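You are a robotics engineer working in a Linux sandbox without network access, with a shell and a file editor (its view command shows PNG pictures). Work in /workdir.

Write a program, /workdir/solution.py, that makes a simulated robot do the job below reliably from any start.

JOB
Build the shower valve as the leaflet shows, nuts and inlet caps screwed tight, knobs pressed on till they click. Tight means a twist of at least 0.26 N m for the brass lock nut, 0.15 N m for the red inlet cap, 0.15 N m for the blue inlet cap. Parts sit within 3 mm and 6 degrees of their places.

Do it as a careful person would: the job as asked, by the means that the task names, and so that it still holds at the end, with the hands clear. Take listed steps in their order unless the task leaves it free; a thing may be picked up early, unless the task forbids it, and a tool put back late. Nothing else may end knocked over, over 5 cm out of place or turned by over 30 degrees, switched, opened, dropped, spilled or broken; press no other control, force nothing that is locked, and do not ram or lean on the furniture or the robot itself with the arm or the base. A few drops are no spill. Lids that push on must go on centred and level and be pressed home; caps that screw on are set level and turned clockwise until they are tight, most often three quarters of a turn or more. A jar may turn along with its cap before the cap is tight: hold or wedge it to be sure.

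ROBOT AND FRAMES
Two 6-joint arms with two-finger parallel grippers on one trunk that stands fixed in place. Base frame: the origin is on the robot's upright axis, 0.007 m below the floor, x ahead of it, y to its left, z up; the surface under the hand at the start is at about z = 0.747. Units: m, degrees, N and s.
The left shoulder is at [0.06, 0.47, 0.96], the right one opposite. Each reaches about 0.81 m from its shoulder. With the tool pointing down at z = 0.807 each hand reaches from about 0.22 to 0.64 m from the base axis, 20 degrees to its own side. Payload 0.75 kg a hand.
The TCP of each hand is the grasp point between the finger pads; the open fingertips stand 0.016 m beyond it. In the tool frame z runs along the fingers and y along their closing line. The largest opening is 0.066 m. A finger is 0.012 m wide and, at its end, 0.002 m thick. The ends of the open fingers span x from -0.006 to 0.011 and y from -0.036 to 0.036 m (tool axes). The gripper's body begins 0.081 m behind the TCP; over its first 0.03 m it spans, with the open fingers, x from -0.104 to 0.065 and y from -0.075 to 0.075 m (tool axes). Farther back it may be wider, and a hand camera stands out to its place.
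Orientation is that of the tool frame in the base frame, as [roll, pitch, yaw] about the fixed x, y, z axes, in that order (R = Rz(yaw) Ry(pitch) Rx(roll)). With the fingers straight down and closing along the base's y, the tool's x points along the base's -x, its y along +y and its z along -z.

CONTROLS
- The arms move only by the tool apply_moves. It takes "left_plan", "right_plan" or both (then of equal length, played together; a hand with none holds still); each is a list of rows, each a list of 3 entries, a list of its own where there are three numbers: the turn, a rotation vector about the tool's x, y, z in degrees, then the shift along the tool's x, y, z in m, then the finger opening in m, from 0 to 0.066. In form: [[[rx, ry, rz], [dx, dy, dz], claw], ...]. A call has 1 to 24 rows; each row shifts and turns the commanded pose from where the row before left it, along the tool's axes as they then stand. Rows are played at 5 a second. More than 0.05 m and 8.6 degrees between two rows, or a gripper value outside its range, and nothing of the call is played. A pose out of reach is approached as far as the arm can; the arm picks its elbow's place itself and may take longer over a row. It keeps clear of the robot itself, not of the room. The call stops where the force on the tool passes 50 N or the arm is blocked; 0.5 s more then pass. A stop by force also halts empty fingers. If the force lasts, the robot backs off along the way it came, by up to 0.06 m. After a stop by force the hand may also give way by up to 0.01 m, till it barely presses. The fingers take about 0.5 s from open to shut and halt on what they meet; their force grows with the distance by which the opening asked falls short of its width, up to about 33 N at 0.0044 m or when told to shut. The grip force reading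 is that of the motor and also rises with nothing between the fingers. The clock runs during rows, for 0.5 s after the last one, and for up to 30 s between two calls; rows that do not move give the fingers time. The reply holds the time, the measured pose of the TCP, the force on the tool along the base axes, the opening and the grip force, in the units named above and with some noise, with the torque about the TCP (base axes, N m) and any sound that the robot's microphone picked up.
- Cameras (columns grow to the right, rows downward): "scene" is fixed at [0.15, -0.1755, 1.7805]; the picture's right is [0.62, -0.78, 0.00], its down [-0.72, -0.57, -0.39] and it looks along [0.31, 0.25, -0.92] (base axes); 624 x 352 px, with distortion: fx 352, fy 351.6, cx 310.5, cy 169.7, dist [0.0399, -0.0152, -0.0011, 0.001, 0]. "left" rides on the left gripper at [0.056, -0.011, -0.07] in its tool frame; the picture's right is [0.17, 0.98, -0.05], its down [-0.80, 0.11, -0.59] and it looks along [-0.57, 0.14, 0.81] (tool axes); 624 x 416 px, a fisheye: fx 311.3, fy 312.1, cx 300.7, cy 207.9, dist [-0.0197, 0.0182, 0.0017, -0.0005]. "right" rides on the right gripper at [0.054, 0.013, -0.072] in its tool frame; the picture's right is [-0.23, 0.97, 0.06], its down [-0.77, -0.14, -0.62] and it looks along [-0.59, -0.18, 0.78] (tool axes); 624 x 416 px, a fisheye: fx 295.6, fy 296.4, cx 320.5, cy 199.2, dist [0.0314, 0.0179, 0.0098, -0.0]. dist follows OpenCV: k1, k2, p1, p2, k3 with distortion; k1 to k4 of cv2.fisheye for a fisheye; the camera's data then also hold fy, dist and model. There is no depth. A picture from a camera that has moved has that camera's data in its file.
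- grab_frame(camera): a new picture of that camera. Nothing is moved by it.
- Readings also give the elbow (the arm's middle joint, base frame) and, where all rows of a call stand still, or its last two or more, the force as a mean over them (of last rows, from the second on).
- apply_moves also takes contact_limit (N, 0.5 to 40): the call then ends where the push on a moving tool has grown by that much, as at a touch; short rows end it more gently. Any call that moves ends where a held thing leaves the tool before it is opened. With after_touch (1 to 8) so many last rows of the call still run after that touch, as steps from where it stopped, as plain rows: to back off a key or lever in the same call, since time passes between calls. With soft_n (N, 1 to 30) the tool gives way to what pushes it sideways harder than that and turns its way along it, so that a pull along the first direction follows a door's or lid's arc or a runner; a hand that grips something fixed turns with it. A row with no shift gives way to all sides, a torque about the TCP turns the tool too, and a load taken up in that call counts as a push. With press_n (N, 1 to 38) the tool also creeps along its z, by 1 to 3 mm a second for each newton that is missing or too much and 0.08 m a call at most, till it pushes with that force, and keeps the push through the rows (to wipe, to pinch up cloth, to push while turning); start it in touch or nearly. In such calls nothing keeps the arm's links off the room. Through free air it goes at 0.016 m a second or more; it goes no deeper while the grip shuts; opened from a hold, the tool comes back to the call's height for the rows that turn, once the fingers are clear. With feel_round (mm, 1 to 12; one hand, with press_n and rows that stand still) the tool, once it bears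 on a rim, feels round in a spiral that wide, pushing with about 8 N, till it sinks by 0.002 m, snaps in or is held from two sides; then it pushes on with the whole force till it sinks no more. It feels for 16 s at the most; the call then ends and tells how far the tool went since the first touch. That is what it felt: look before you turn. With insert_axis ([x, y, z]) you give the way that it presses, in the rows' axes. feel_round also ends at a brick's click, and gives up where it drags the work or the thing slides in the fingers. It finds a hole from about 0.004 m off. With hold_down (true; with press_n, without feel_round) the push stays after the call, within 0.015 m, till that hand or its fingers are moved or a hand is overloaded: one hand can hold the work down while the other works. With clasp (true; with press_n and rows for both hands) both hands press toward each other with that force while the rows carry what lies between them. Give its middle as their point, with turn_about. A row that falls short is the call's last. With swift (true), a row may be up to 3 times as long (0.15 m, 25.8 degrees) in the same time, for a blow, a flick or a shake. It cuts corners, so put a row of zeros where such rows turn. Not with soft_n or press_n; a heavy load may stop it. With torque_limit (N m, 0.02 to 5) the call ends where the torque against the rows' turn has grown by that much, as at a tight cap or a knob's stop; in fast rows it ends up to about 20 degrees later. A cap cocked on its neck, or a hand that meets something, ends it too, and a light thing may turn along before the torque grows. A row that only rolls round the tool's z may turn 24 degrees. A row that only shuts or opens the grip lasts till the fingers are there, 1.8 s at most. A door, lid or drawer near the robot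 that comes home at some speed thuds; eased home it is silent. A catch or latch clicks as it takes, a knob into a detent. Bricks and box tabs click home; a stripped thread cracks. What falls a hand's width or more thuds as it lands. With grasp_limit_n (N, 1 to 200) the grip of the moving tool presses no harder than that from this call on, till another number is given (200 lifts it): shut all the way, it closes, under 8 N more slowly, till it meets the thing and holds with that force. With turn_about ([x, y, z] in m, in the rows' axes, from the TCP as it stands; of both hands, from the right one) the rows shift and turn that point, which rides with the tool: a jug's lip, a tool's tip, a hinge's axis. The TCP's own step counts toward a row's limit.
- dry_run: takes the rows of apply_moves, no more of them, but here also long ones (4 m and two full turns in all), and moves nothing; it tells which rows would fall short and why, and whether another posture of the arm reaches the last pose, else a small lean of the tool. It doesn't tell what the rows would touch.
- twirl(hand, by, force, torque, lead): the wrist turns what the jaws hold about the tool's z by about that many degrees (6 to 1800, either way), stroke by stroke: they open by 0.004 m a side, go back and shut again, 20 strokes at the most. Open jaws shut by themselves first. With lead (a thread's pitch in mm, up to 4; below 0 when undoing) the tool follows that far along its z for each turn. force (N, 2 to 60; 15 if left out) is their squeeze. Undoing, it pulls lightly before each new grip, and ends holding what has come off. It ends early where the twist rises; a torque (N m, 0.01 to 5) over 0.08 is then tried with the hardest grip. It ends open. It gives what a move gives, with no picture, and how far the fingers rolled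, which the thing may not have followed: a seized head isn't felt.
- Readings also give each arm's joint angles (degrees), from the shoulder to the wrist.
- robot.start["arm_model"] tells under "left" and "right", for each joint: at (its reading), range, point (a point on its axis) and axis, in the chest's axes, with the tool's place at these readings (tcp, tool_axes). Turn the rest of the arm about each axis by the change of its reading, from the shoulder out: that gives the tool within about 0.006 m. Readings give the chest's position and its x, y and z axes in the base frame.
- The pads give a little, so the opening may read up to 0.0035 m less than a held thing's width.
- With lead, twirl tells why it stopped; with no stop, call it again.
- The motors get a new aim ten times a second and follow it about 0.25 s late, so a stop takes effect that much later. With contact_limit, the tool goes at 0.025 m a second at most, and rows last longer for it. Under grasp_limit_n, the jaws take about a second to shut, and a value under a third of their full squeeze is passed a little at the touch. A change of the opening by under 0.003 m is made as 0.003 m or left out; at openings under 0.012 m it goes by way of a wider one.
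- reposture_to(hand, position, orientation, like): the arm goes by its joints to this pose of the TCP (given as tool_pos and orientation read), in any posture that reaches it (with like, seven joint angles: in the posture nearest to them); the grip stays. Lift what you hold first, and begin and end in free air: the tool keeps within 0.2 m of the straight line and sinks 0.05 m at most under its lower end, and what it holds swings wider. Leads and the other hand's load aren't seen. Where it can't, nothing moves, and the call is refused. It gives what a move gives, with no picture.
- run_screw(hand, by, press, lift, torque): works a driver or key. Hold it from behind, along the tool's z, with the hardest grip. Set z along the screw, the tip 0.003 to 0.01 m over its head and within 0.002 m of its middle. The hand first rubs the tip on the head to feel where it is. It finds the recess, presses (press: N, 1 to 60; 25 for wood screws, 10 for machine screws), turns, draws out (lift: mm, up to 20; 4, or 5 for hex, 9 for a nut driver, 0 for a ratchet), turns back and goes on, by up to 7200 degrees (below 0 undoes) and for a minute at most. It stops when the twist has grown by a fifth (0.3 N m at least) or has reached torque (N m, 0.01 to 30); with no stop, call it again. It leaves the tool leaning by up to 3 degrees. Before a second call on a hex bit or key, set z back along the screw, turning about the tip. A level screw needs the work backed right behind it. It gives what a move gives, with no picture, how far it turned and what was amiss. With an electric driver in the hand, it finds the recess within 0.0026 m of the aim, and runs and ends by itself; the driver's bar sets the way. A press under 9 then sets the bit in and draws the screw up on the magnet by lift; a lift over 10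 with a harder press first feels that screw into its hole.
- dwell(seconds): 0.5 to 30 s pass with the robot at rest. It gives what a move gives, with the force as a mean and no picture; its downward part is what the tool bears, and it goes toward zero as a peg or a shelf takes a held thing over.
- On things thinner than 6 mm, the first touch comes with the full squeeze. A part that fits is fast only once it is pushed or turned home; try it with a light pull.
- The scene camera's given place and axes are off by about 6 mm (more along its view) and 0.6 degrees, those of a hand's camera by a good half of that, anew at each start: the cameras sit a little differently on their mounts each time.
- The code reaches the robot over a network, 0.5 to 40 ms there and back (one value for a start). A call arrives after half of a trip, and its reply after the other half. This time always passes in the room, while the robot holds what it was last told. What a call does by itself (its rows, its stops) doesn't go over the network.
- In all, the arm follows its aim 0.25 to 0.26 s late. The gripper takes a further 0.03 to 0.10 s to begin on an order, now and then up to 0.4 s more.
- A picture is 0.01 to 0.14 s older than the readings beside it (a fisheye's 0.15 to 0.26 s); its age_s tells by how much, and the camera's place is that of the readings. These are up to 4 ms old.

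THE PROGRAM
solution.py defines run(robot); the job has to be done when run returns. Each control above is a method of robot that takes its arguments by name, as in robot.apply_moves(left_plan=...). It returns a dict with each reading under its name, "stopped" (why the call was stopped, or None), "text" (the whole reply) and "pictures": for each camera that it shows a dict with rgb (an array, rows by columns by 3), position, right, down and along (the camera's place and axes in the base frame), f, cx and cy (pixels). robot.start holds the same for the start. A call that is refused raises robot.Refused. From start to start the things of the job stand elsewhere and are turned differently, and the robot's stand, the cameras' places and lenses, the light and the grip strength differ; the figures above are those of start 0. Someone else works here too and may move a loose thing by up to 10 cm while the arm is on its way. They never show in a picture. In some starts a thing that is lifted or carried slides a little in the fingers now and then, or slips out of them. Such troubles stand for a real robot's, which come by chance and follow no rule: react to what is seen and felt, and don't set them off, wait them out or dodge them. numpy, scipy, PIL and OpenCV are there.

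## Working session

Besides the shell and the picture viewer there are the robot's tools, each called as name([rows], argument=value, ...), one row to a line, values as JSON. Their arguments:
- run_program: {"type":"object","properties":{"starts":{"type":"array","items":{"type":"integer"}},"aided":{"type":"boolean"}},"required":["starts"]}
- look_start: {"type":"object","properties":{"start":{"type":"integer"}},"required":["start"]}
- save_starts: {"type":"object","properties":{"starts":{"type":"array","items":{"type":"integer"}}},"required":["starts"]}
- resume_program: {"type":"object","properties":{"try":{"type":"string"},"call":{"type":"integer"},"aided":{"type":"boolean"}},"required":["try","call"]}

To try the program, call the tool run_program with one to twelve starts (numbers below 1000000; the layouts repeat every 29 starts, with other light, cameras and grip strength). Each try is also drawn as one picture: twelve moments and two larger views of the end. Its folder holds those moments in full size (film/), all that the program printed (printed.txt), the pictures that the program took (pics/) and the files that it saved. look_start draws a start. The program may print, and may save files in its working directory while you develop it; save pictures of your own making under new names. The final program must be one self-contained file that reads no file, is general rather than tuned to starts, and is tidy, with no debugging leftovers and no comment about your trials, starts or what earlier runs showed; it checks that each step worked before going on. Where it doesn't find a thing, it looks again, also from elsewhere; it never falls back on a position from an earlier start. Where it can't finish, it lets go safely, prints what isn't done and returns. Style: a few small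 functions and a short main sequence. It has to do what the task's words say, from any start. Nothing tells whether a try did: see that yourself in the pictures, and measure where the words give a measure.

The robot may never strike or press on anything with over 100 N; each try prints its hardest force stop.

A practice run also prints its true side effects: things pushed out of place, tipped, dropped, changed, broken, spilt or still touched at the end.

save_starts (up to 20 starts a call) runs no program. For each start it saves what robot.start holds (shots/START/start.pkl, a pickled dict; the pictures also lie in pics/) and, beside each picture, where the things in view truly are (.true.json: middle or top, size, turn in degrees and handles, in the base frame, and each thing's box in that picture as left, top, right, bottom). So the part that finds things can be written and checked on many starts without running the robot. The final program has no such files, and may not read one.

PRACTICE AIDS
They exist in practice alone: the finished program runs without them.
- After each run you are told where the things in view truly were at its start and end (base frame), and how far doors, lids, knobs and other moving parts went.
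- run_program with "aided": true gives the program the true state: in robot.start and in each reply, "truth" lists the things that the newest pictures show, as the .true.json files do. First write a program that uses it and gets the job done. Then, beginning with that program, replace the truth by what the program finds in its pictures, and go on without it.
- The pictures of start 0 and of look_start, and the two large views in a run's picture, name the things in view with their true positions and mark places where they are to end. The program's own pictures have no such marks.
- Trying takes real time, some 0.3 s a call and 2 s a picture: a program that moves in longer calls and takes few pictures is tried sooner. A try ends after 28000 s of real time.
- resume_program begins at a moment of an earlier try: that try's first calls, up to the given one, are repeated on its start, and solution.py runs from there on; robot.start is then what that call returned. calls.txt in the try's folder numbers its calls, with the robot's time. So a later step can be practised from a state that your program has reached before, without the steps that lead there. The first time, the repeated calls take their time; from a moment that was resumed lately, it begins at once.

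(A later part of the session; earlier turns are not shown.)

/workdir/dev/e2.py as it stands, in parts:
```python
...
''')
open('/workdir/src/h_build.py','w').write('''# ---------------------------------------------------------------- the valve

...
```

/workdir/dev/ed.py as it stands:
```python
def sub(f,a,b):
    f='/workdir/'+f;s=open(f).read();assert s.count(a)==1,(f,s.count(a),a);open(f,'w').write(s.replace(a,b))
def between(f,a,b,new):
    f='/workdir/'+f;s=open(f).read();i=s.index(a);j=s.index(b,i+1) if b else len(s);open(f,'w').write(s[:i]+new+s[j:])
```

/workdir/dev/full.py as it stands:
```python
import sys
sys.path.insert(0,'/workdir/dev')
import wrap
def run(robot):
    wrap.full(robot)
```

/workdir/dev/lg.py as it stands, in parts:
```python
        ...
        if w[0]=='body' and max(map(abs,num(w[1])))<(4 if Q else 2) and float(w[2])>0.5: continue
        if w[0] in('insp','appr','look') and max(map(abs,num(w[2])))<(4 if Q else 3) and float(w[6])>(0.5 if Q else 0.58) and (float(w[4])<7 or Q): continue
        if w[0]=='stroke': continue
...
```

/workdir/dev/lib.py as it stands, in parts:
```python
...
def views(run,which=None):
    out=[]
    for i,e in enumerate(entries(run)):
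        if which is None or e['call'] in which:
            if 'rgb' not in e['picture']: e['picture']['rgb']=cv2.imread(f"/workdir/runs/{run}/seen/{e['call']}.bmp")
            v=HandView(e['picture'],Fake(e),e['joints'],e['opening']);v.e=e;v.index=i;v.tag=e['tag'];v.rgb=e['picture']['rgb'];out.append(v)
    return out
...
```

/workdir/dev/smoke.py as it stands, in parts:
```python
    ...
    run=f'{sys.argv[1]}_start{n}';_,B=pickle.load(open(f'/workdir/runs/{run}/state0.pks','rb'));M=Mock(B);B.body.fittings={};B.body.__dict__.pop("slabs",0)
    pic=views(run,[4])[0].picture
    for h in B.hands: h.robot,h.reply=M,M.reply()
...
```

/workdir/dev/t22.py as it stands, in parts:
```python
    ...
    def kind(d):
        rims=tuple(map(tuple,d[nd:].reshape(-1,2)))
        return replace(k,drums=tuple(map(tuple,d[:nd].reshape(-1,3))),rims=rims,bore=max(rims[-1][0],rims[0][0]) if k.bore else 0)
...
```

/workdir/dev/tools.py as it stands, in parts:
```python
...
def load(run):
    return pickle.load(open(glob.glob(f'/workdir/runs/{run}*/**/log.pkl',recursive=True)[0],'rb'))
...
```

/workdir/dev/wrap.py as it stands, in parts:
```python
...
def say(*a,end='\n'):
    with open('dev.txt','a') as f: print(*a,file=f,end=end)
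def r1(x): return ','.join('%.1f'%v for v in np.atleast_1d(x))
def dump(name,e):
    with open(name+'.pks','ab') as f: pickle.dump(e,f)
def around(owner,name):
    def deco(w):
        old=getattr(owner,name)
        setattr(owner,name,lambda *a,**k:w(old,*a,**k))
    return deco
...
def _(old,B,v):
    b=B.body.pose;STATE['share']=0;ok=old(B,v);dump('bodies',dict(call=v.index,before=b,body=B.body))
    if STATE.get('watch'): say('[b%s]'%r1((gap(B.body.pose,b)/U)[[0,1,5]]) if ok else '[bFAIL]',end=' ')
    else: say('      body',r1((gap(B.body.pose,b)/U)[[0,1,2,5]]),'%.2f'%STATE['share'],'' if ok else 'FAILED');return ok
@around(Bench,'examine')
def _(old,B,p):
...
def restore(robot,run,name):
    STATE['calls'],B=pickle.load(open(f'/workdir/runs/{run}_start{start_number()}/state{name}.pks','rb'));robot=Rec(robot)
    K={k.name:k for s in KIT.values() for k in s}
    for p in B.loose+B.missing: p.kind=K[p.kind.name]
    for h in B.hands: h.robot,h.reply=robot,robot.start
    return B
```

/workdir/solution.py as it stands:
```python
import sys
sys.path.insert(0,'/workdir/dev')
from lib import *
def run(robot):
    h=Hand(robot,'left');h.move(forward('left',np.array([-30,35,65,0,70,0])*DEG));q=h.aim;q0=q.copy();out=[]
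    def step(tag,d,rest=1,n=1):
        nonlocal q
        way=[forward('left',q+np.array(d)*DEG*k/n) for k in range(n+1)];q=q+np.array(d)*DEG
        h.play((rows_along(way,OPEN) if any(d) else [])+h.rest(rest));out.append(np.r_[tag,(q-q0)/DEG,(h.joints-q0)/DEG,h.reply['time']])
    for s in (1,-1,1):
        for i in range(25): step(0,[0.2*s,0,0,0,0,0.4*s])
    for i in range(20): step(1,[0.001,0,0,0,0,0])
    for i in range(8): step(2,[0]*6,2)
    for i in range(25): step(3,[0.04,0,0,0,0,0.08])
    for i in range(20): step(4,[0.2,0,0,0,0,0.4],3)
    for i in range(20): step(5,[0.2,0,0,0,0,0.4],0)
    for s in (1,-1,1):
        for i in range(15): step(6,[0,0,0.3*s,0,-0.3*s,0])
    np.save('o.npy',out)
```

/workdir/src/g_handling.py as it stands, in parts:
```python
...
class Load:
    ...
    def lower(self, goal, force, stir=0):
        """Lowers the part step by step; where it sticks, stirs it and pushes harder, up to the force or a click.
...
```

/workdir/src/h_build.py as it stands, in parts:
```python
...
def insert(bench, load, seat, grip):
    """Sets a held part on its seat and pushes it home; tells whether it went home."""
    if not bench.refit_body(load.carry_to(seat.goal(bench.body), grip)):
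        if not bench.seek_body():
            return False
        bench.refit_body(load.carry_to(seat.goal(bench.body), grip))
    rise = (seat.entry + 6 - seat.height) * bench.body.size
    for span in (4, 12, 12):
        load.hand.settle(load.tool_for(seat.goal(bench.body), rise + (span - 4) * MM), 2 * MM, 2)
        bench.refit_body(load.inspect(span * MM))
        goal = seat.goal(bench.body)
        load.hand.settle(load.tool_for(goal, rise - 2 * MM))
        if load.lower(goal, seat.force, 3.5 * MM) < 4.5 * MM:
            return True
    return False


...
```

```bash
cd /workdir/dev && grep -h '^end' ../runs/031*/dev.txt; free -m | head -2; df -h /workdir | tail -1; du -sh ../runs/031_start10; python - <<'EOF'
from ed import *
sub('src/h_build.py',"        if load.lower(goal, seat.force, 3.5 * MM) < 4.5 * MM:","        if load.lower(goal, seat.force, 3.5 * MM) < 4.5 * MM or 'snap' in load.hand.sounds:")
EOF
cat > build.sh <<'EOF'
#!/bin/sh
cat /workdir/src/[a-z]_*.py > /workdir/solution.py && python -c "import ast;ast.parse(open('/workdir/solution.py').read())" && wc -l /workdir/solution.py
EOF
chmod +x build.sh; time python smoke.py 031 3 20
```

```text
end #2164 t 3204 cpu 121 mem 206
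end #2192 t 3543 cpu 181 mem 208
end #2111 t 3205 cpu 125 mem 204
end #1342 t 1979 cpu 77 mem 249
end #712 t 1132 cpu 57 mem 199
end #848 t 1296 cpu 61 mem 208
               total        used        free      shared  buff/cache   available
Mem:            3984         372        3311          13         539        3612
/dev/vda        252G  5.0G   77G   7% /
281M	../runs/031_start10
Trying again: no red cap is found.
Trying again: no red cap is found.
Trying again: no red cap is found.
Trying again: no red cap is found.
Trying again: no red cap is found.
Trying again: no red cap is found.
Trying again: no red cap is found.
Trying again: no red cap is found.
Trying again: no red cap is found.
Trying again: no red cap is found.
   the red cap is not fitted
Trying again: no blue cap is found.
Trying again: no blue cap is found.
Trying again: no blue cap is found.
Trying again: no blue cap is found.
Trying again: no blue cap is found.
Trying again: no blue cap is found.
Trying again: no blue cap is found.
Trying again: no blue cap is found.
Trying again: no blue cap is found.
Trying again: no blue cap is found.
   the blue cap is not fitted
Trying again: no flow cartridge is found.
Trying again: no flow cartridge is found.
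Trying again: no flow cartridge is found.
Trying again: no flow cartridge is found.
Trying again: no flow cartridge is found.
Trying again: no flow cartridge is found.
Trying again: no flow cartridge is found.
Trying again: no flow cartridge is found.
Trying again: no flow cartridge is found.
Trying again: no flow cartridge is found.
   the flow cartridge is not fitted
Trying again: no lock nut is found.
Trying again: no lock nut is found.
Trying again: no lock nut is found.
Trying again: no lock nut is found.
Trying again: no lock nut is found.
Trying again: no lock nut is found.
Trying again: no lock nut is found.
Trying again: no lock nut is found.
Trying again: no lock nut is found.
Trying again: no lock nut is found.
   the lock nut is not fitted
Trying again: no lock nut is found.
Trying again: no lock nut is found.
Trying again: no lock nut is found.
Trying again: no lock nut is found.
Trying again: no lock nut is found.
Trying again: no lock nut is found.
Trying again: no lock nut is found.
Trying again: no lock nut is found.
Trying again: no lock nut is found.
Trying again: no lock nut is found.
   the lock nut is not fitted
Trying again: no lock nut is found.
Trying again: no lock nut is found.
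Trying again: no lock nut is found.
Trying again: no lock nut is found.
Trying again: no lock nut is found.
Trying again: no lock nut is found.
Trying again: no lock nut is found.
Trying again: no lock nut is found.
Trying again: no lock nut is found.
Trying again: no lock nut is found.
   the lock nut is not fitted
3 2403 l0.1/0 l0.0/0 l0.9/24 l0.1/4 l0.4/-4 r2.1/40 r1.1/24 r1.3/28 r2.1/40 r1.1/24 r0.4/8 l1.6/28 r0.9/24 r0.4/8 []
Trying again: no red cap is found.
Trying again: no red cap is found.
Trying again: no red cap is found.
Trying again: no red cap is found.
Trying again: no red cap is found.
Trying again: no red cap is found.
Trying again: no red cap is found.
Trying again: no red cap is found.
Trying again: no red cap is found.
Trying again: no red cap is found.
   the red cap is not fitted
Trying again: no blue cap is found.
Trying again: no blue cap is found.
Trying again: no blue cap is found.
Trying again: no blue cap is found.
Trying again: no blue cap is found.
Trying again: no blue cap is found.
Trying again: no blue cap is found.
Trying again: no blue cap is found.
Trying again: no blue cap is found.
Trying again: no blue cap is found.
   the blue cap is not fitted
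Trying again: no lock nut is found.
Trying again: no lock nut is found.
Trying again: no lock nut is found.
Trying again: no lock nut is found.
Trying again: no lock nut is found.
Trying again: no lock nut is found.
Trying again: no lock nut is found.
Trying again: no lock nut is found.
Trying again: no lock nut is found.
Trying again: no lock nut is found.
   the lock nut is not fitted
Trying again: no lock nut is found.
Trying again: no lock nut is found.
Trying again: no lock nut is found.
Trying again: no lock nut is found.
Trying again: no lock nut is found.
Trying again: no lock nut is found.
Trying again: no lock nut is found.
Trying again: no lock nut is found.
Trying again: no lock nut is found.
Trying again: no lock nut is found.
   the lock nut is not fitted
Trying again: no lock nut is found.
Trying again: no lock nut is found.
Trying again: no lock nut is found.
Trying again: no lock nut is found.
Trying again: no lock nut is found.
Trying again: no lock nut is found.
Trying again: no lock nut is found.
Trying again: no lock nut is found.
Trying again: no lock nut is found.
Trying again: no lock nut is found.
   the lock nut is not fitted
20 2111 l0.2/0 l0.2/0 l0.5/12 l0.1/0 l0.2/0 l0.2/0 r3.8/56 r1.7/32 r0.9/20 l1.9/28 r2.0/-32 r1.0/20 r2.8/48 r1.6/36 r1.0/20 []
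real	3m21.999s
user	3m15.906s
sys	0m2.201s
```

```bash
cd /workdir/dev && python - <<'EOF'
from ed import *
sub('dev/smoke.py',"    pic=views(","    K={k.name:k for s in KIT.values() for k in s}\n    for p in B.loose: p.kind=K[p.kind.name]\n    pic=views(")
sub('dev/wrap.py',"    for h in B.hands: h.robot,h.reply=robot,robot.start","    B.body.fittings={(K[k.name],p):z for (k,p),z in B.body.fittings.items()}\n    for h in B.hands: h.robot,h.reply=robot,robot.start")
sub('dev/wrap.py',"@around(Bench,'examine')","""@around(Bench,'seek_body')
def _(old,B):
    b=B.body.pose;STATE['share']=0;ok=old(B);dump('bodies',dict(call=STATE['calls'],before=b,body=B.body))
    say('  seek #%d'%STATE['calls'],r1((gap(B.body.pose,b)/U)[[0,1,2,5]]),'%.2f'%STATE['share'],'' if ok else 'FAILED');return ok
@around(Bench,'examine')""")
sub('dev/wrap.py',"end=' ')\n    else: say('      body',r1((gap(B.body.pose,b)/U)[[0,1,2,5]]),'%.2f'%STATE['share'],'' if ok else 'FAILED');return ok","end=' ')\n    else: say('      body',r1((gap(B.body.pose,b)/U)[[0,1,2,5]]),'%.2f'%STATE['share'],'' if ok else 'FAILED')\n    return ok")
sub('dev/lg.py',"in('insp','appr','look')","in('insp','appr','look','show')")
EOF
python smoke.py 031 3 2>&1 | tail -3 | cut -c1-400; cp full.py ../solution.py; rm -rf ../tmp/src_033; cp -r ../src ../tmp/src_033
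```

```text
Trying again: no flow cartridge is found.
   the flow cartridge is not fitted
3 963 l0.1/0 l0.0/0 l0.1/0 l0.1/0 l0.9/24 l0.1/4 l0.4/8 l0.5/8 l0.1/0 l0.4/-4 r2.1/40 r1.1/24 r1.3/28 r2.6/40 r1.3/24 r0.4/8 l1.6/28 r0.9/24 r0.4/8 ['left 300 lean 0', 'left 300 lean 0', 'left 110 lean 5', 'left 300 lean 0', 'left 300 lean 0']
```

run_program(starts=[32,36,37,52,50,54,34,30,41,43,38,35], aided=true)

```text
start 32: the program ran to its end; ended at 3562 s after 2488 calls; force stops 0; side effects: none; picture: runs/033_start32/film.png
truly, at the start (base frame, m): shower valve body middle [0.437, 0.067, 0.777], turned -156.0 degrees; flow cartridge middle [0.704, 0.403, 0.786], turned -179.0 degrees; chrome sleeve middle [0.429, -0.177, 0.78], turned -24.0 degrees; trim ring middle [0.328, -0.088, 0.763], turned -78.0 degrees; thermostat cartridge middle [0.555, 0.328, 0.794], turned 167.0 degrees; chrome sleeve middle [0.644, -0.155, 0.771], turned -13.0 degrees; trim ring middle [0.353, -0.175, 0.763], turned 171.0 degrees; flow cartridge middle [0.574, 0.311, 0.786], turned 137.0 degrees; chrome sleeve middle [0.541, -0.248, 0.78], turned 130.0 degrees; trim ring middle [0.368, -0.255, 0.763], turned -51.0 degrees; temperature stop ring middle [0.301, 0.353, 0.754], turned -5.0 degrees; inlet strainer middle [0.375, 0.521, 0.769], turned -58.0 degrees; inlet strainer middle [0.381, 0.401, 0.777], turned 7.0 degrees; brass lock nut middle [0.479, 0.506, 0.765], turned -117.0 degrees; flow knob middle [0.394, -0.103, 0.771], turned -20.0 degrees; brass lock nut middle [0.351, 0.276, 0.762], turned 16.0 degrees
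truly, at the end (base frame, m): shower valve body middle [0.356, 0.048, 0.777], turned -153.0 degrees; flow cartridge middle [0.422, 0.062, 0.804], turned 150.0 degrees; chrome sleeve middle [0.423, 0.062, 0.804], turned -5.0 degrees; trim ring middle [0.307, 0.003, 0.808], turned -141.0 degrees; thermostat cartridge middle [0.365, 0.032, 0.804], turned 146.0 degrees; chrome sleeve middle [0.307, 0.003, 0.804], turned 24.0 degrees; trim ring middle [0.365, 0.033, 0.808], turned -165.0 degrees; flow cartridge middle [0.307, 0.002, 0.804], turned 95.0 degrees; chrome sleeve middle [0.365, 0.032, 0.804], turned 160.0 degrees; trim ring middle [0.422, 0.061, 0.808], turned -115.0 degrees; temperature stop ring middle [0.365, 0.032, 0.815], turned -43.0 degrees; brass lock nut middle [0.307, 0.002, 0.803], turned 87.0 degrees; flow knob middle [0.307, 0.002, 0.84], turned -13.0 degrees; brass lock nut middle [0.422, 0.062, 0.803], turned 4.0 degrees; temperature knob middle [0.365, 0.032, 0.844], turned 137.0 degrees; brass lock nut middle [0.365, 0.032, 0.803], turned 64.0 degrees
Trying again: the valve body has shifted.
Trying again: the valve body has shifted.
Trying again: the valve body has shifted.
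Trying again: the valve body has shifted.
Trying again: the valve body has shifted.

start 36: the program ran to its end; ended at 1473 s after 939 calls; force stops 0; side effects: none; picture: runs/033_start36/film.png
truly, at the start (base frame, m): shower valve body middle [0.543, -0.003, 0.77], turned 173.0 degrees; flow cartridge middle [0.597, 0.347, 0.788], turned 115.0 degrees; chrome sleeve middle [0.716, -0.337, 0.763], turned 167.0 degrees; trim ring middle [0.408, -0.124, 0.751], turned 153.0 degrees; thermostat cartridge middle [0.773, 0.411, 0.779], turned 97.0 degrees; chrome sleeve middle [0.497, -0.252, 0.772], turned 35.0 degrees; trim ring middle [0.393, -0.22, 0.753], turned 179.0 degrees; flow cartridge middle [0.757, 0.321, 0.779], turned 132.0 degrees; chrome sleeve middle [0.614, -0.415, 0.763], turned -160.0 degrees; trim ring middle [0.383, -0.323, 0.753], turned -169.0 degrees; temperature stop ring middle [0.506, 0.231, 0.754], turned -148.0 degrees; inlet strainer middle [0.409, 0.253, 0.77], turned 130.0 degrees; inlet strainer middle [0.405, 0.424, 0.77], turned 140.0 degrees; brass lock nut middle [0.449, 0.319, 0.756], turned 128.0 degrees; flow knob middle [0.508, -0.18, 0.762], turned -165.0 degrees; brass lock nut middle [0.549, 0.413, 0.756], turned 44.0 degrees
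truly, at the end (base frame, m): shower valve body middle [0.536, 0.01, 0.77], turned 179.0 degrees; flow cartridge middle [0.607, -0.012, 0.8], turned 148.0 degrees; chrome sleeve middle [0.716, -0.337, 0.763], turned 167.0 degrees; trim ring middle [0.408, -0.124, 0.751], turned 153.0 degrees; thermostat cartridge middle [0.535, -0.01, 0.8], turned 55.0 degrees; chrome sleeve middle [0.497, -0.252, 0.772], turned 35.0 degrees; trim ring middle [0.393, -0.22, 0.753], turned 179.0 degrees; flow cartridge middle [0.463, -0.009, 0.8], turned 66.0 degrees; chrome sleeve middle [0.614, -0.415, 0.763], turned -160.0 degrees; trim ring middle [0.383, -0.323, 0.753], turned -169.0 degrees; temperature stop ring middle [0.506, 0.231, 0.754], turned -148.0 degrees; brass lock nut middle [0.449, 0.319, 0.756], turned 128.0 degrees; flow knob middle [0.508, -0.18, 0.762], turned -165.0 degrees; brass lock nut middle [0.607, -0.012, 0.802], turned -91.0 degrees; temperature knob middle [0.614, -0.259, 0.766], turned 115.0 degrees; brass lock nut middle [0.4, 0.205, 0.753], turned 130.0 degrees
Trying again: there is no room to turn the lock nut.
Trying again: there is no room to turn the lock nut.
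Trying again: there is no room to turn the lock nut.
Trying again: there is no room to turn the lock nut.
Trying again: there is no room to turn the lock nut.
Trying again: there is no room to turn the lock nut.
Trying again: there is no room to turn the lock nut.
Trying again: there is no room to turn the lock nut.
Trying again: there is no room to turn the lock nut.
Trying again: there is no room to turn the lock nut.
Stopped: the lock nut is not fitted. Not done: lock nut, lock nut, lock nut, stop ring, sleeve, sleeve, sleeve, trim ring, trim ring, trim ring, flow knob, temperature knob, flow knob

start 37: the program ran to its end; ended at 3537 s after 2448 calls; force stops 0; side effects: none; picture: runs/033_start37/film.png
truly, at the start (base frame, m): shower valve body middle [0.416, 0.008, 0.779], turned 27.0 degrees; flow cartridge middle [0.604, 0.412, 0.789], turned 120.0 degrees; chrome sleeve middle [0.665, -0.249, 0.772], turned -52.0 degrees; trim ring middle [0.387, -0.16, 0.761], turned 163.0 degrees; thermostat cartridge middle [0.563, 0.424, 0.759], turned 97.0 degrees; chrome sleeve middle [0.533, -0.283, 0.781], turned -26.0 degrees; trim ring middle [0.367, -0.253, 0.761], turned 5.0 degrees; flow cartridge middle [0.501, 0.385, 0.798], turned -32.0 degrees; chrome sleeve middle [0.566, -0.366, 0.772], turned 55.0 degrees; trim ring middle [0.408, -0.389, 0.753], turned 109.0 degrees; temperature stop ring middle [0.341, 0.345, 0.763], turned -138.0 degrees; inlet strainer middle [0.27, 0.309, 0.779], turned -176.0 degrees; inlet strainer middle [0.4, 0.358, 0.779], turned 54.0 degrees; brass lock nut middle [0.414, 0.285, 0.765], turned -45.0 degrees; flow knob middle [0.443, -0.131, 0.771], turned 107.0 degrees; brass lock nut middle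 [0.306, 0.41, 0.765], turned -63.0 degrees
truly, at the end (base frame, m): shower valve body middle [0.412, 0.004, 0.779], turned 26.0 degrees; flow cartridge middle [0.469, 0.056, 0.81], turned 79.0 degrees; chrome sleeve middle [0.337, -0.009, 0.81], turned -17.0 degrees; trim ring middle [0.468, 0.055, 0.814], turned -139.0 degrees; thermostat cartridge middle [0.403, 0.023, 0.81], turned 2.0 degrees; chrome sleeve middle [0.468, 0.055, 0.81], turned 39.0 degrees; trim ring middle [0.402, 0.023, 0.814], turned 23.0 degrees; flow cartridge middle [0.337, -0.009, 0.81], turned -79.0 degrees; chrome sleeve middle [0.402, 0.023, 0.81], turned 97.0 degrees; trim ring middle [0.337, -0.01, 0.814], turned 140.0 degrees; temperature stop ring middle [0.403, 0.023, 0.823], turned 125.0 degrees; brass lock nut middle [0.337, -0.009, 0.809], turned -172.0 degrees; flow knob middle [0.337, -0.009, 0.851], turned 135.0 degrees; brass lock nut middle [0.469, 0.056, 0.809], turned -108.0 degrees; temperature knob middle [0.403, 0.023, 0.855], turned 14.0 degrees; brass lock nut middle [0.403, 0.023, 0.809], turned -56.0 degrees
/workdir/src/e_parts.py:125: RuntimeWarning: Mean of empty slice.
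  return 0.75 * edges + 0.25 * hues, shown.mean()
  ret = ret.dtype.type(ret / rcount)

start 52: the program ran to its end; ended at 2934 s after 1904 calls; force stops 0; side effects: none; picture: runs/033_start52/film.png
truly, at the start (base frame, m): shower valve body middle [0.443, 0.015, 0.767], turned -73.0 degrees; flow cartridge middle [0.496, 0.294, 0.786], turned 41.0 degrees; chrome sleeve middle [0.736, -0.253, 0.761], turned -94.0 degrees; trim ring middle [0.374, -0.197, 0.75], turned -160.0 degrees; thermostat cartridge middle [0.512, 0.416, 0.786], turned 70.0 degrees; chrome sleeve middle [0.579, -0.15, 0.769], turned -150.0 degrees; trim ring middle [0.4, -0.275, 0.75], turned 65.0 degrees; flow cartridge middle [0.621, 0.299, 0.747], turned -78.0 degrees; chrome sleeve middle [0.566, -0.339, 0.769], turned -67.0 degrees; trim ring middle [0.368, -0.412, 0.746], turned -85.0 degrees; temperature stop ring middle [0.383, 0.175, 0.751], turned 17.0 degrees; inlet strainer middle [0.5, 0.212, 0.767], turned 139.0 degrees; inlet strainer middle [0.308, 0.255, 0.767], turned -117.0 degrees; brass lock nut middle [0.436, 0.374, 0.754], turned -13.0 degrees; flow knob middle [0.477, -0.182, 0.759], turned 81.0 degrees; brass lock nut middle [0.427, 0.227, 0.754], turned 103.0 degrees
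truly, at the end (base frame, m): shower valve body middle [0.43, 0.014, 0.767], turned -75.0 degrees; flow cartridge middle [0.431, 0.09, 0.798], turned 17.0 degrees; chrome sleeve middle [0.469, -0.051, 0.798], turned -35.0 degrees; trim ring middle [0.47, -0.051, 0.802], turned -136.0 degrees; thermostat cartridge middle [0.45, 0.019, 0.798], turned 28.0 degrees; chrome sleeve middle [0.45, 0.019, 0.798], turned -126.0 degrees; trim ring middle [0.431, 0.091, 0.802], turned -49.0 degrees; flow cartridge middle [0.47, -0.051, 0.798], turned -96.0 degrees; chrome sleeve middle [0.431, 0.091, 0.798], turned 15.0 degrees; trim ring middle [0.45, 0.02, 0.802], turned 74.0 degrees; temperature stop ring middle [0.451, 0.019, 0.811], turned 12.0 degrees; brass lock nut middle [0.431, 0.09, 0.796], turned 60.0 degrees; flow knob middle [0.47, -0.051, 0.839], turned 103.0 degrees; brass lock nut middle [0.45, 0.02, 0.796], turned 177.0 degrees; temperature knob middle [0.45, 0.019, 0.843], turned 169.0 degrees; brass lock nut middle [0.47, -0.051, 0.796], turned 62.0 degrees

start 50: the program ran to its end; ended at 3563 s after 2218 calls; force stops 0; side effects: none; picture: runs/033_start50/film.png
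truly, at the start (base frame, m): shower valve body middle [0.472, -0.057, 0.776], turned -23.0 degrees; flow cartridge middle [0.662, 0.289, 0.785], turned -114.0 degrees; chrome sleeve middle [0.507, -0.322, 0.779], turned 6.0 degrees; trim ring middle [0.407, -0.225, 0.761], turned 23.0 degrees; thermostat cartridge middle [0.537, 0.254, 0.785], turned -140.0 degrees; chrome sleeve middle [0.715, -0.267, 0.77], turned -80.0 degrees; trim ring middle [0.439, -0.334, 0.761], turned 25.0 degrees; flow cartridge middle [0.492, 0.189, 0.794], turned -126.0 degrees; chrome sleeve middle [0.679, -0.481, 0.77], turned 126.0 degrees; trim ring middle [0.421, -0.401, 0.761], turned 57.0 degrees; temperature stop ring middle [0.306, 0.273, 0.761], turned -127.0 degrees; inlet strainer middle [0.288, 0.193, 0.776], turned 156.0 degrees; inlet strainer middle [0.346, 0.14, 0.776], turned -124.0 degrees; brass lock nut middle [0.4, 0.345, 0.763], turned 153.0 degrees; flow knob middle [0.502, -0.222, 0.769], turned 130.0 degrees; brass lock nut middle [0.454, 0.251, 0.763], turned -73.0 degrees
truly, at the end (base frame, m): shower valve body middle [0.461, -0.064, 0.776], turned -26.0 degrees; flow cartridge middle [0.531, -0.077, 0.804], turned -99.0 degrees; chrome sleeve middle [0.53, -0.077, 0.805], turned 8.0 degrees; trim ring middle [0.47, -0.047, 0.808], turned -56.0 degrees; thermostat cartridge middle [0.47, -0.046, 0.804], turned 160.0 degrees; chrome sleeve middle [0.47, -0.047, 0.805], turned -23.0 degrees; trim ring middle [0.408, -0.016, 0.808], turned 6.0 degrees; flow cartridge middle [0.408, -0.016, 0.804], turned -151.0 degrees; chrome sleeve middle [0.408, -0.016, 0.805], turned -176.0 degrees; trim ring middle [0.531, -0.076, 0.808], turned -71.0 degrees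; temperature stop ring middle [0.47, -0.046, 0.816], turned 62.0 degrees; brass lock nut middle [0.408, -0.016, 0.803], turned 176.0 degrees; flow knob middle [0.408, -0.016, 0.843], turned 154.0 degrees; brass lock nut middle [0.469, -0.046, 0.803], turned -107.0 degrees; temperature knob middle [0.47, -0.046, 0.847], turned -118.0 degrees; brass lock nut middle [0.531, -0.077, 0.803], turned 25.0 degrees
Trying again: the red cap does not go home.
Trying again: the red cap does not go home.
Trying again: the red cap does not go home.
Trying again: the red cap does not go home.

start 54: the program ran to its end; ended at 1425 s after 916 calls; force stops 0; side effects: none; picture: runs/033_start54/film.png
truly, at the start (base frame, m): shower valve body middle [0.526, 0.036, 0.778], turned 173.0 degrees; flow cartridge middle [0.67, 0.383, 0.796], turned -134.0 degrees; chrome sleeve middle [0.603, -0.184, 0.781], turned -55.0 degrees; trim ring middle [0.442, -0.108, 0.754], turned -49.0 degrees; thermostat cartridge middle [0.754, 0.353, 0.787], turned 74.0 degrees; chrome sleeve middle [0.621, -0.259, 0.781], turned -135.0 degrees; trim ring middle [0.442, -0.3, 0.763], turned 145.0 degrees; flow cartridge middle [0.679, 0.302, 0.796], turned -22.0 degrees; chrome sleeve middle [0.6, -0.337, 0.781], turned -110.0 degrees; trim ring middle [0.423, -0.367, 0.763], turned 145.0 degrees; temperature stop ring middle [0.49, 0.228, 0.763], turned -151.0 degrees; inlet strainer middle [0.618, 0.312, 0.778], turned -149.0 degrees; inlet strainer middle [0.494, 0.444, 0.77], turned 57.0 degrees; brass lock nut middle [0.639, 0.41, 0.766], turned -134.0 degrees; flow knob middle [0.518, -0.21, 0.772], turned 152.0 degrees; brass lock nut middle [0.474, 0.268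, 0.766], turned -114.0 degrees
truly, at the end (base frame, m): shower valve body middle [0.521, 0.044, 0.778], turned 175.0 degrees; flow cartridge middle [0.588, 0.019, 0.807], turned -138.0 degrees; chrome sleeve middle [0.603, -0.184, 0.781], turned -55.0 degrees; trim ring middle [0.442, -0.108, 0.754], turned -49.0 degrees; thermostat cartridge middle [0.52, 0.024, 0.807], turned 57.0 degrees; chrome sleeve middle [0.621, -0.259, 0.781], turned -135.0 degrees; trim ring middle [0.442, -0.3, 0.763], turned 145.0 degrees; flow cartridge middle [0.452, 0.03, 0.807], turned -58.0 degrees; chrome sleeve middle [0.6, -0.337, 0.781], turned -110.0 degrees; trim ring middle [0.423, -0.367, 0.763], turned 145.0 degrees; temperature stop ring middle [0.49, 0.228, 0.763], turned -151.0 degrees; brass lock nut middle [0.588, 0.019, 0.809], turned -180.0 degrees; flow knob middle [0.518, -0.21, 0.772], turned 152.0 degrees; brass lock nut middle [0.474, 0.268, 0.766], turned -114.0 degrees; temperature knob middle [0.507, -0.269, 0.776], turned -34.0 degrees; brass lock nut middle [0.556, 0.295, 0.766], turned -66.0 degrees
Trying again: there is no room to turn the lock nut.
Trying again: there is no room to turn the lock nut.
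Trying again: there is no room to turn the lock nut.
Trying again: there is no room to turn the lock nut.
Trying again: there is no room to turn the lock nut.
Trying again: there is no room to turn the lock nut.
Trying again: there is no room to turn the lock nut.
Trying again: there is no room to turn the lock nut.
Trying again: there is no room to turn the lock nut.
Trying again: there is no room to turn the lock nut.
Stopped: the lock nut is not fitted. Not done: lock nut, lock nut, lock nut, stop ring, sleeve, sleeve, sleeve, trim ring, trim ring, trim ring, flow knob, temperature knob, flow knob

start 34: the program ran to its end; ended at 3953 s after 2771 calls; force stops 0; side effects: none; picture: runs/033_start34/film.png
truly, at the start (base frame, m): shower valve body middle [0.504, -0.01, 0.765], turned 13.0 degrees; flow cartridge middle [0.643, 0.409, 0.775], turned -43.0 degrees; chrome sleeve middle [0.661, -0.235, 0.767], turned 47.0 degrees; trim ring middle [0.469, -0.158, 0.748], turned 29.0 degrees; thermostat cartridge middle [0.739, 0.257, 0.775], turned 61.0 degrees; chrome sleeve middle [0.718, -0.294, 0.758], turned 140.0 degrees; trim ring middle [0.465, -0.266, 0.748], turned 136.0 degrees; flow cartridge middle [0.583, 0.397, 0.784], turned 161.0 degrees; chrome sleeve middle [0.675, -0.39, 0.764], turned -96.0 degrees; trim ring middle [0.415, -0.345, 0.748], turned -79.0 degrees; temperature stop ring middle [0.57, 0.191, 0.749], turned 73.0 degrees; inlet strainer middle [0.545, 0.215, 0.765], turned 55.0 degrees; inlet strainer middle [0.426, 0.191, 0.765], turned 24.0 degrees; brass lock nut middle [0.524, 0.391, 0.752], turned -125.0 degrees; flow knob middle [0.55, -0.158, 0.757], turned 30.0 degrees; brass lock nut middle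 [0.43, 0.137, 0.752], turned -12.0 degrees
truly, at the end (base frame, m): shower valve body middle [0.441, 0.055, 0.765], turned -7.0 degrees; flow cartridge middle [0.515, 0.067, 0.795], turned -115.0 degrees; chrome sleeve middle [0.372, 0.083, 0.795], turned 83.0 degrees; trim ring middle [0.443, 0.076, 0.799], turned 92.0 degrees; thermostat cartridge middle [0.443, 0.075, 0.795], turned 0.0 degrees; chrome sleeve middle [0.515, 0.067, 0.795], turned 164.0 degrees; trim ring middle [0.372, 0.082, 0.799], turned 83.0 degrees; flow cartridge middle [0.372, 0.084, 0.795], turned 102.0 degrees; chrome sleeve middle [0.443, 0.075, 0.795], turned 2.0 degrees; trim ring middle [0.515, 0.066, 0.799], turned 163.0 degrees; temperature stop ring middle [0.444, 0.075, 0.808], turned 55.0 degrees; brass lock nut middle [0.443, 0.075, 0.794], turned 74.0 degrees; flow knob middle [0.515, 0.067, 0.835], turned 35.0 degrees; brass lock nut middle [0.515, 0.067, 0.794], turned -108.0 degrees; temperature knob middle [0.443, 0.075, 0.839], turned -177.0 degrees; brass lock nut middle [0.372, 0.084, 0.794], turned -18.0 degrees
Trying again: the valve body has shifted.
Trying again: the valve body has shifted.

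start 30: the program ran to its end; ended at 4238 s after 2074 calls; force stops 0; side effects: none; picture: runs/033_start30/film.png
truly, at the start (base frame, m): shower valve body middle [0.482, -0.028, 0.777], turned 16.0 degrees; flow cartridge middle [0.678, 0.279, 0.786], turned -67.0 degrees; chrome sleeve middle [0.654, -0.261, 0.779], turned 65.0 degrees; trim ring middle [0.454, -0.265, 0.761], turned -87.0 degrees; thermostat cartridge middle [0.693, 0.176, 0.786], turned -94.0 degrees; chrome sleeve middle [0.708, -0.424, 0.771], turned -1.0 degrees; trim ring middle [0.432, -0.34, 0.761], turned -72.0 degrees; flow cartridge middle [0.73, 0.273, 0.786], turned -157.0 degrees; chrome sleeve middle [0.597, -0.451, 0.779], turned 98.0 degrees; trim ring middle [0.411, -0.472, 0.76], turned -24.0 degrees; temperature stop ring middle [0.498, 0.25, 0.762], turned -13.0 degrees; inlet strainer middle [0.454, 0.176, 0.777], turned -88.0 degrees; inlet strainer middle [0.481, 0.162, 0.777], turned 6.0 degrees; brass lock nut middle [0.559, 0.285, 0.764], turned 76.0 degrees; flow knob middle [0.54, -0.254, 0.77], turned -10.0 degrees; brass lock nut middle [0.445, 0.317, 0.764], turned -84.0 degrees
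truly, at the end (base frame, m): shower valve body middle [0.484, -0.031, 0.777], turned 15.0 degrees; flow cartridge middle [0.678, 0.279, 0.786], turned -67.0 degrees; chrome sleeve middle [0.654, -0.261, 0.779], turned 65.0 degrees; trim ring middle [0.454, -0.265, 0.761], turned -87.0 degrees; thermostat cartridge middle [0.693, 0.176, 0.786], turned -94.0 degrees; chrome sleeve middle [0.708, -0.424, 0.771], turned -1.0 degrees; trim ring middle [0.432, -0.34, 0.761], turned -72.0 degrees; flow cartridge middle [0.73, 0.273, 0.786], turned -157.0 degrees; chrome sleeve middle [0.597, -0.451, 0.779], turned 98.0 degrees; trim ring middle [0.411, -0.472, 0.76], turned -24.0 degrees; temperature stop ring middle [0.498, 0.25, 0.762], turned -13.0 degrees; inlet strainer middle [0.528, -0.058, 0.782], turned -77.0 degrees; brass lock nut middle [0.559, 0.285, 0.764], turned 76.0 degrees; flow knob middle [0.54, -0.254, 0.77], turned -10.0 degrees; brass lock nut middle [0.445, 0.318, 0.764], turned -84.0 degrees; temperature knob middle [0.534, -0.341, 0.774], turned -81.0 degrees
Trying again: the blue cap has slipped out of the fingers.
Trying again: the blue cap cannot be reached.
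Trying again: the blue cap cannot be reached.
/workdir/src/e_parts.py:125: RuntimeWarning: Mean of empty slice.
  return 0.75 * edges + 0.25 * hues, shown.mean()
  ret = ret.dtype.type(ret / rcount)
Trying again: no blue cap is found.
Trying again: no blue cap is found.
Trying again: the blue cap cannot be reached.
Trying again: the blue cap cannot be reached.
Trying again: the blue cap cannot be reached.
Trying again: the blue cap cannot be reached.
Trying again: the blue cap cannot be reached.
Stopped: the blue cap is not fitted. Not done: blue cap, flow cartridge, thermostat cartridge, flow cartridge, lock nut, lock nut, lock nut, stop ring, sleeve, sleeve, sleeve, trim ring, trim ring, trim ring, flow knob, temperature knob, flow knob

start 41: the program ran to its end; ended at 2980 s after 1922 calls; force stops 0; side effects: none; picture: runs/033_start41/film.png
truly, at the start (base frame, m): shower valve body middle [0.473, 0.03, 0.774], turned 164.0 degrees; flow cartridge middle [0.577, 0.42, 0.793], turned 126.0 degrees; chrome sleeve middle [0.538, -0.188, 0.777], turned 16.0 degrees; trim ring middle [0.327, -0.17, 0.758], turned -95.0 degrees; thermostat cartridge middle [0.609, 0.335, 0.793], turned -17.0 degrees; chrome sleeve middle [0.586, -0.391, 0.767], turned -48.0 degrees; trim ring middle [0.322, -0.253, 0.758], turned 54.0 degrees; flow cartridge middle [0.585, 0.214, 0.793], turned -98.0 degrees; chrome sleeve middle [0.49, -0.469, 0.767], turned 64.0 degrees; trim ring middle [0.27, -0.369, 0.754], turned 49.0 degrees; temperature stop ring middle [0.396, 0.294, 0.758], turned 21.0 degrees; inlet strainer middle [0.472, 0.358, 0.774], turned -120.0 degrees; inlet strainer middle [0.503, 0.298, 0.774], turned 128.0 degrees; brass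 lock nut middle [0.53, 0.376, 0.761], turned -126.0 degrees; flow knob middle [0.412, -0.249, 0.767], turned -95.0 degrees; brass lock nut middle [0.408, 0.194, 0.761], turned 66.0 degrees
truly, at the end (base frame, m): shower valve body middle [0.448, 0.052, 0.774], turned 160.0 degrees; flow cartridge middle [0.509, 0.009, 0.804], turned 53.0 degrees; chrome sleeve middle [0.441, 0.032, 0.804], turned 40.0 degrees; trim ring middle [0.44, 0.033, 0.808], turned 40.0 degrees; thermostat cartridge middle [0.441, 0.033, 0.804], turned -59.0 degrees; chrome sleeve middle [0.508, 0.009, 0.804], turned -30.0 degrees; trim ring middle [0.508, 0.009, 0.808], turned -119.0 degrees; flow cartridge middle [0.374, 0.057, 0.804], turned -129.0 degrees; chrome sleeve middle [0.374, 0.057, 0.804], turned 123.0 degrees; trim ring middle [0.374, 0.058, 0.808], turned -128.0 degrees; temperature stop ring middle [0.441, 0.033, 0.816], turned -1.0 degrees; brass lock nut middle [0.509, 0.008, 0.803], turned -99.0 degrees; flow knob middle [0.509, 0.009, 0.844], turned -144.0 degrees; brass lock nut middle [0.441, 0.033, 0.803], turned -149.0 degrees; temperature knob middle [0.441, 0.033, 0.848], turned -115.0 degrees; brass lock nut middle [0.374, 0.057, 0.803], turned 84.0 degrees

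start 43: the program ran to its end; ended at 3025 s after 2070 calls; force stops 0; side effects: none; picture: runs/033_start43/film.png
truly, at the start (base frame, m): shower valve body middle [0.37, -0.02, 0.769], turned -164.0 degrees; flow cartridge middle [0.513, 0.301, 0.788], turned -7.0 degrees; chrome sleeve middle [0.356, -0.279, 0.772], turned 142.0 degrees; trim ring middle [0.311, -0.196, 0.753], turned 150.0 degrees; thermostat cartridge middle [0.63, 0.234, 0.779], turned -142.0 degrees; chrome sleeve middle [0.563, -0.322, 0.762], turned 178.0 degrees; trim ring middle [0.27, -0.268, 0.753], turned 97.0 degrees; flow cartridge middle [0.487, 0.249, 0.788], turned 18.0 degrees; chrome sleeve middle [0.51, -0.479, 0.762], turned -16.0 degrees; trim ring middle [0.257, -0.386, 0.753], turned -109.0 degrees; temperature stop ring middle [0.435, 0.171, 0.753], turned -44.0 degrees; inlet strainer middle [0.297, 0.347, 0.769], turned 136.0 degrees; inlet strainer middle [0.288, 0.373, 0.769], turned -31.0 degrees; brass lock nut middle [0.423, 0.337, 0.756], turned -141.0 degrees; flow knob middle [0.381, -0.195, 0.762], turned -113.0 degrees; brass lock nut middle [0.522, 0.396, 0.753], turned -29.0 degrees
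truly, at the end (base frame, m): shower valve body middle [0.368, -0.022, 0.769], turned -165.0 degrees; flow cartridge middle [0.304, -0.061, 0.799], turned -54.0 degrees; chrome sleeve middle [0.443, -0.023, 0.8], turned 157.0 degrees; trim ring middle [0.444, -0.022, 0.803], turned 159.0 degrees; thermostat cartridge middle [0.373, -0.042, 0.799], turned 177.0 degrees; chrome sleeve middle [0.373, -0.042, 0.8], turned -140.0 degrees; trim ring middle [0.373, -0.043, 0.803], turned 111.0 degrees; flow cartridge middle [0.443, -0.023, 0.799], turned -6.0 degrees; chrome sleeve middle [0.304, -0.06, 0.8], turned 44.0 degrees; trim ring middle [0.305, -0.06, 0.803], turned -124.0 degrees; temperature stop ring middle [0.373, -0.041, 0.812], turned -66.0 degrees; brass lock nut middle [0.443, -0.023, 0.798], turned 114.0 degrees; flow knob middle [0.304, -0.061, 0.84], turned -99.0 degrees; brass lock nut middle [0.304, -0.061, 0.798], turned 150.0 degrees; temperature knob middle [0.373, -0.042, 0.844], turned 138.0 degrees; brass lock nut middle [0.373, -0.042, 0.798], turned -83.0 degrees
Trying again: the lock nut is no longer there.

start 38: the program ran to its end; ended at 2859 s after 1876 calls; force stops 0; side effects: none; picture: runs/033_start38/film.png
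truly, at the start (base frame, m): shower valve body middle [0.386, -0.086, 0.766], turned -15.0 degrees; flow cartridge middle [0.552, 0.217, 0.783], turned -92.0 degrees; chrome sleeve middle [0.585, -0.443, 0.76], turned -169.0 degrees; trim ring middle [0.305, -0.237, 0.749], turned -144.0 degrees; thermostat cartridge middle [0.517, 0.187, 0.783], turned -144.0 degrees; chrome sleeve middle [0.538, -0.289, 0.766], turned -2.0 degrees; trim ring middle [0.29, -0.367, 0.752], turned -161.0 degrees; flow cartridge middle [0.607, 0.188, 0.775], turned 36.0 degrees; chrome sleeve middle [0.405, -0.527, 0.765], turned 61.0 degrees; trim ring middle [0.285, -0.441, 0.752], turned 71.0 degrees; temperature stop ring middle [0.456, 0.139, 0.752], turned -123.0 degrees; inlet strainer middle [0.353, 0.196, 0.766], turned -42.0 degrees; inlet strainer middle [0.499, 0.128, 0.766], turned 0.0 degrees; brass lock nut middle [0.473, 0.3, 0.754], turned 144.0 degrees; flow knob middle [0.367, -0.365, 0.761], turned 66.0 degrees; brass lock nut middle [0.38, 0.322, 0.754], turned -23.0 degrees
truly, at the end (base frame, m): shower valve body middle [0.38, -0.086, 0.766], turned -17.0 degrees; flow cartridge middle [0.448, -0.087, 0.794], turned -152.0 degrees; chrome sleeve middle [0.323, -0.048, 0.794], turned -114.0 degrees; trim ring middle [0.449, -0.087, 0.797], turned 148.0 degrees; thermostat cartridge middle [0.385, -0.068, 0.794], turned -164.0 degrees; chrome sleeve middle [0.448, -0.087, 0.794], turned 32.0 degrees; trim ring middle [0.323, -0.048, 0.797], turned -77.0 degrees; flow cartridge middle [0.323, -0.049, 0.794], turned -1.0 degrees; chrome sleeve middle [0.386, -0.068, 0.794], turned -168.0 degrees; trim ring middle [0.386, -0.067, 0.797], turned 84.0 degrees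; temperature stop ring middle [0.385, -0.068, 0.805], turned -141.0 degrees; brass lock nut middle [0.447, -0.087, 0.793], turned -157.0 degrees; flow knob middle [0.323, -0.049, 0.83], turned 105.0 degrees; brass lock nut middle [0.385, -0.068, 0.793], turned -124.0 degrees; temperature knob middle [0.385, -0.068, 0.834], turned -139.0 degrees; brass lock nut middle [0.323, -0.049, 0.793], turned 114.0 degrees

start 35: the program ran to its end; ended at 2948 s after 1906 calls; force stops 0; side effects: none; picture: runs/033_start35/film.png
truly, at the start (base frame, m): shower valve body middle [0.419, 0.008, 0.776], turned 110.0 degrees; flow cartridge middle [0.506, 0.363, 0.795], turned -98.0 degrees; chrome sleeve middle [0.485, -0.289, 0.779], turned 73.0 degrees; trim ring middle [0.402, -0.192, 0.76], turned -112.0 degrees; thermostat cartridge middle [0.56, 0.335, 0.795], turned -53.0 degrees; chrome sleeve middle [0.653, -0.26, 0.774], turned -160.0 degrees; trim ring middle [0.411, -0.265, 0.76], turned -134.0 degrees; flow cartridge middle [0.591, 0.198, 0.786], turned 7.0 degrees; chrome sleeve middle [0.653, -0.385, 0.769], turned 139.0 degrees; trim ring middle [0.375, -0.411, 0.756], turned 92.0 degrees; temperature stop ring middle [0.458, 0.366, 0.76], turned -72.0 degrees; inlet strainer middle [0.343, 0.319, 0.776], turned 108.0 degrees; inlet strainer middle [0.457, 0.311, 0.776], turned -90.0 degrees; brass lock nut middle [0.306, 0.357, 0.763], turned -123.0 degrees; flow knob middle [0.512, -0.232, 0.769], turned 88.0 degrees; brass lock nut middle [0.305, 0.303, 0.763], turned 85.0 degrees
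truly, at the end (base frame, m): shower valve body middle [0.414, 0.011, 0.776], turned 107.0 degrees; flow cartridge middle [0.416, -0.065, 0.806], turned -111.0 degrees; chrome sleeve middle [0.417, -0.064, 0.807], turned 64.0 degrees; trim ring middle [0.373, 0.075, 0.81], turned -40.0 degrees; thermostat cartridge middle [0.394, 0.005, 0.806], turned -93.0 degrees; chrome sleeve middle [0.373, 0.075, 0.807], turned -101.0 degrees; trim ring middle [0.394, 0.006, 0.81], turned -129.0 degrees; flow cartridge middle [0.373, 0.074, 0.806], turned -19.0 degrees; chrome sleeve middle [0.395, 0.005, 0.807], turned -174.0 degrees; trim ring middle [0.417, -0.064, 0.81], turned 150.0 degrees; temperature stop ring middle [0.394, 0.005, 0.819], turned -131.0 degrees; brass lock nut middle [0.394, 0.005, 0.805], turned -147.0 degrees; flow knob middle [0.373, 0.074, 0.847], turned 131.0 degrees; brass lock nut middle [0.373, 0.074, 0.805], turned -1.0 degrees; temperature knob middle [0.394, 0.005, 0.852], turned -157.0 degrees; brass lock nut middle [0.416, -0.065, 0.805], turned -117.0 degrees
```

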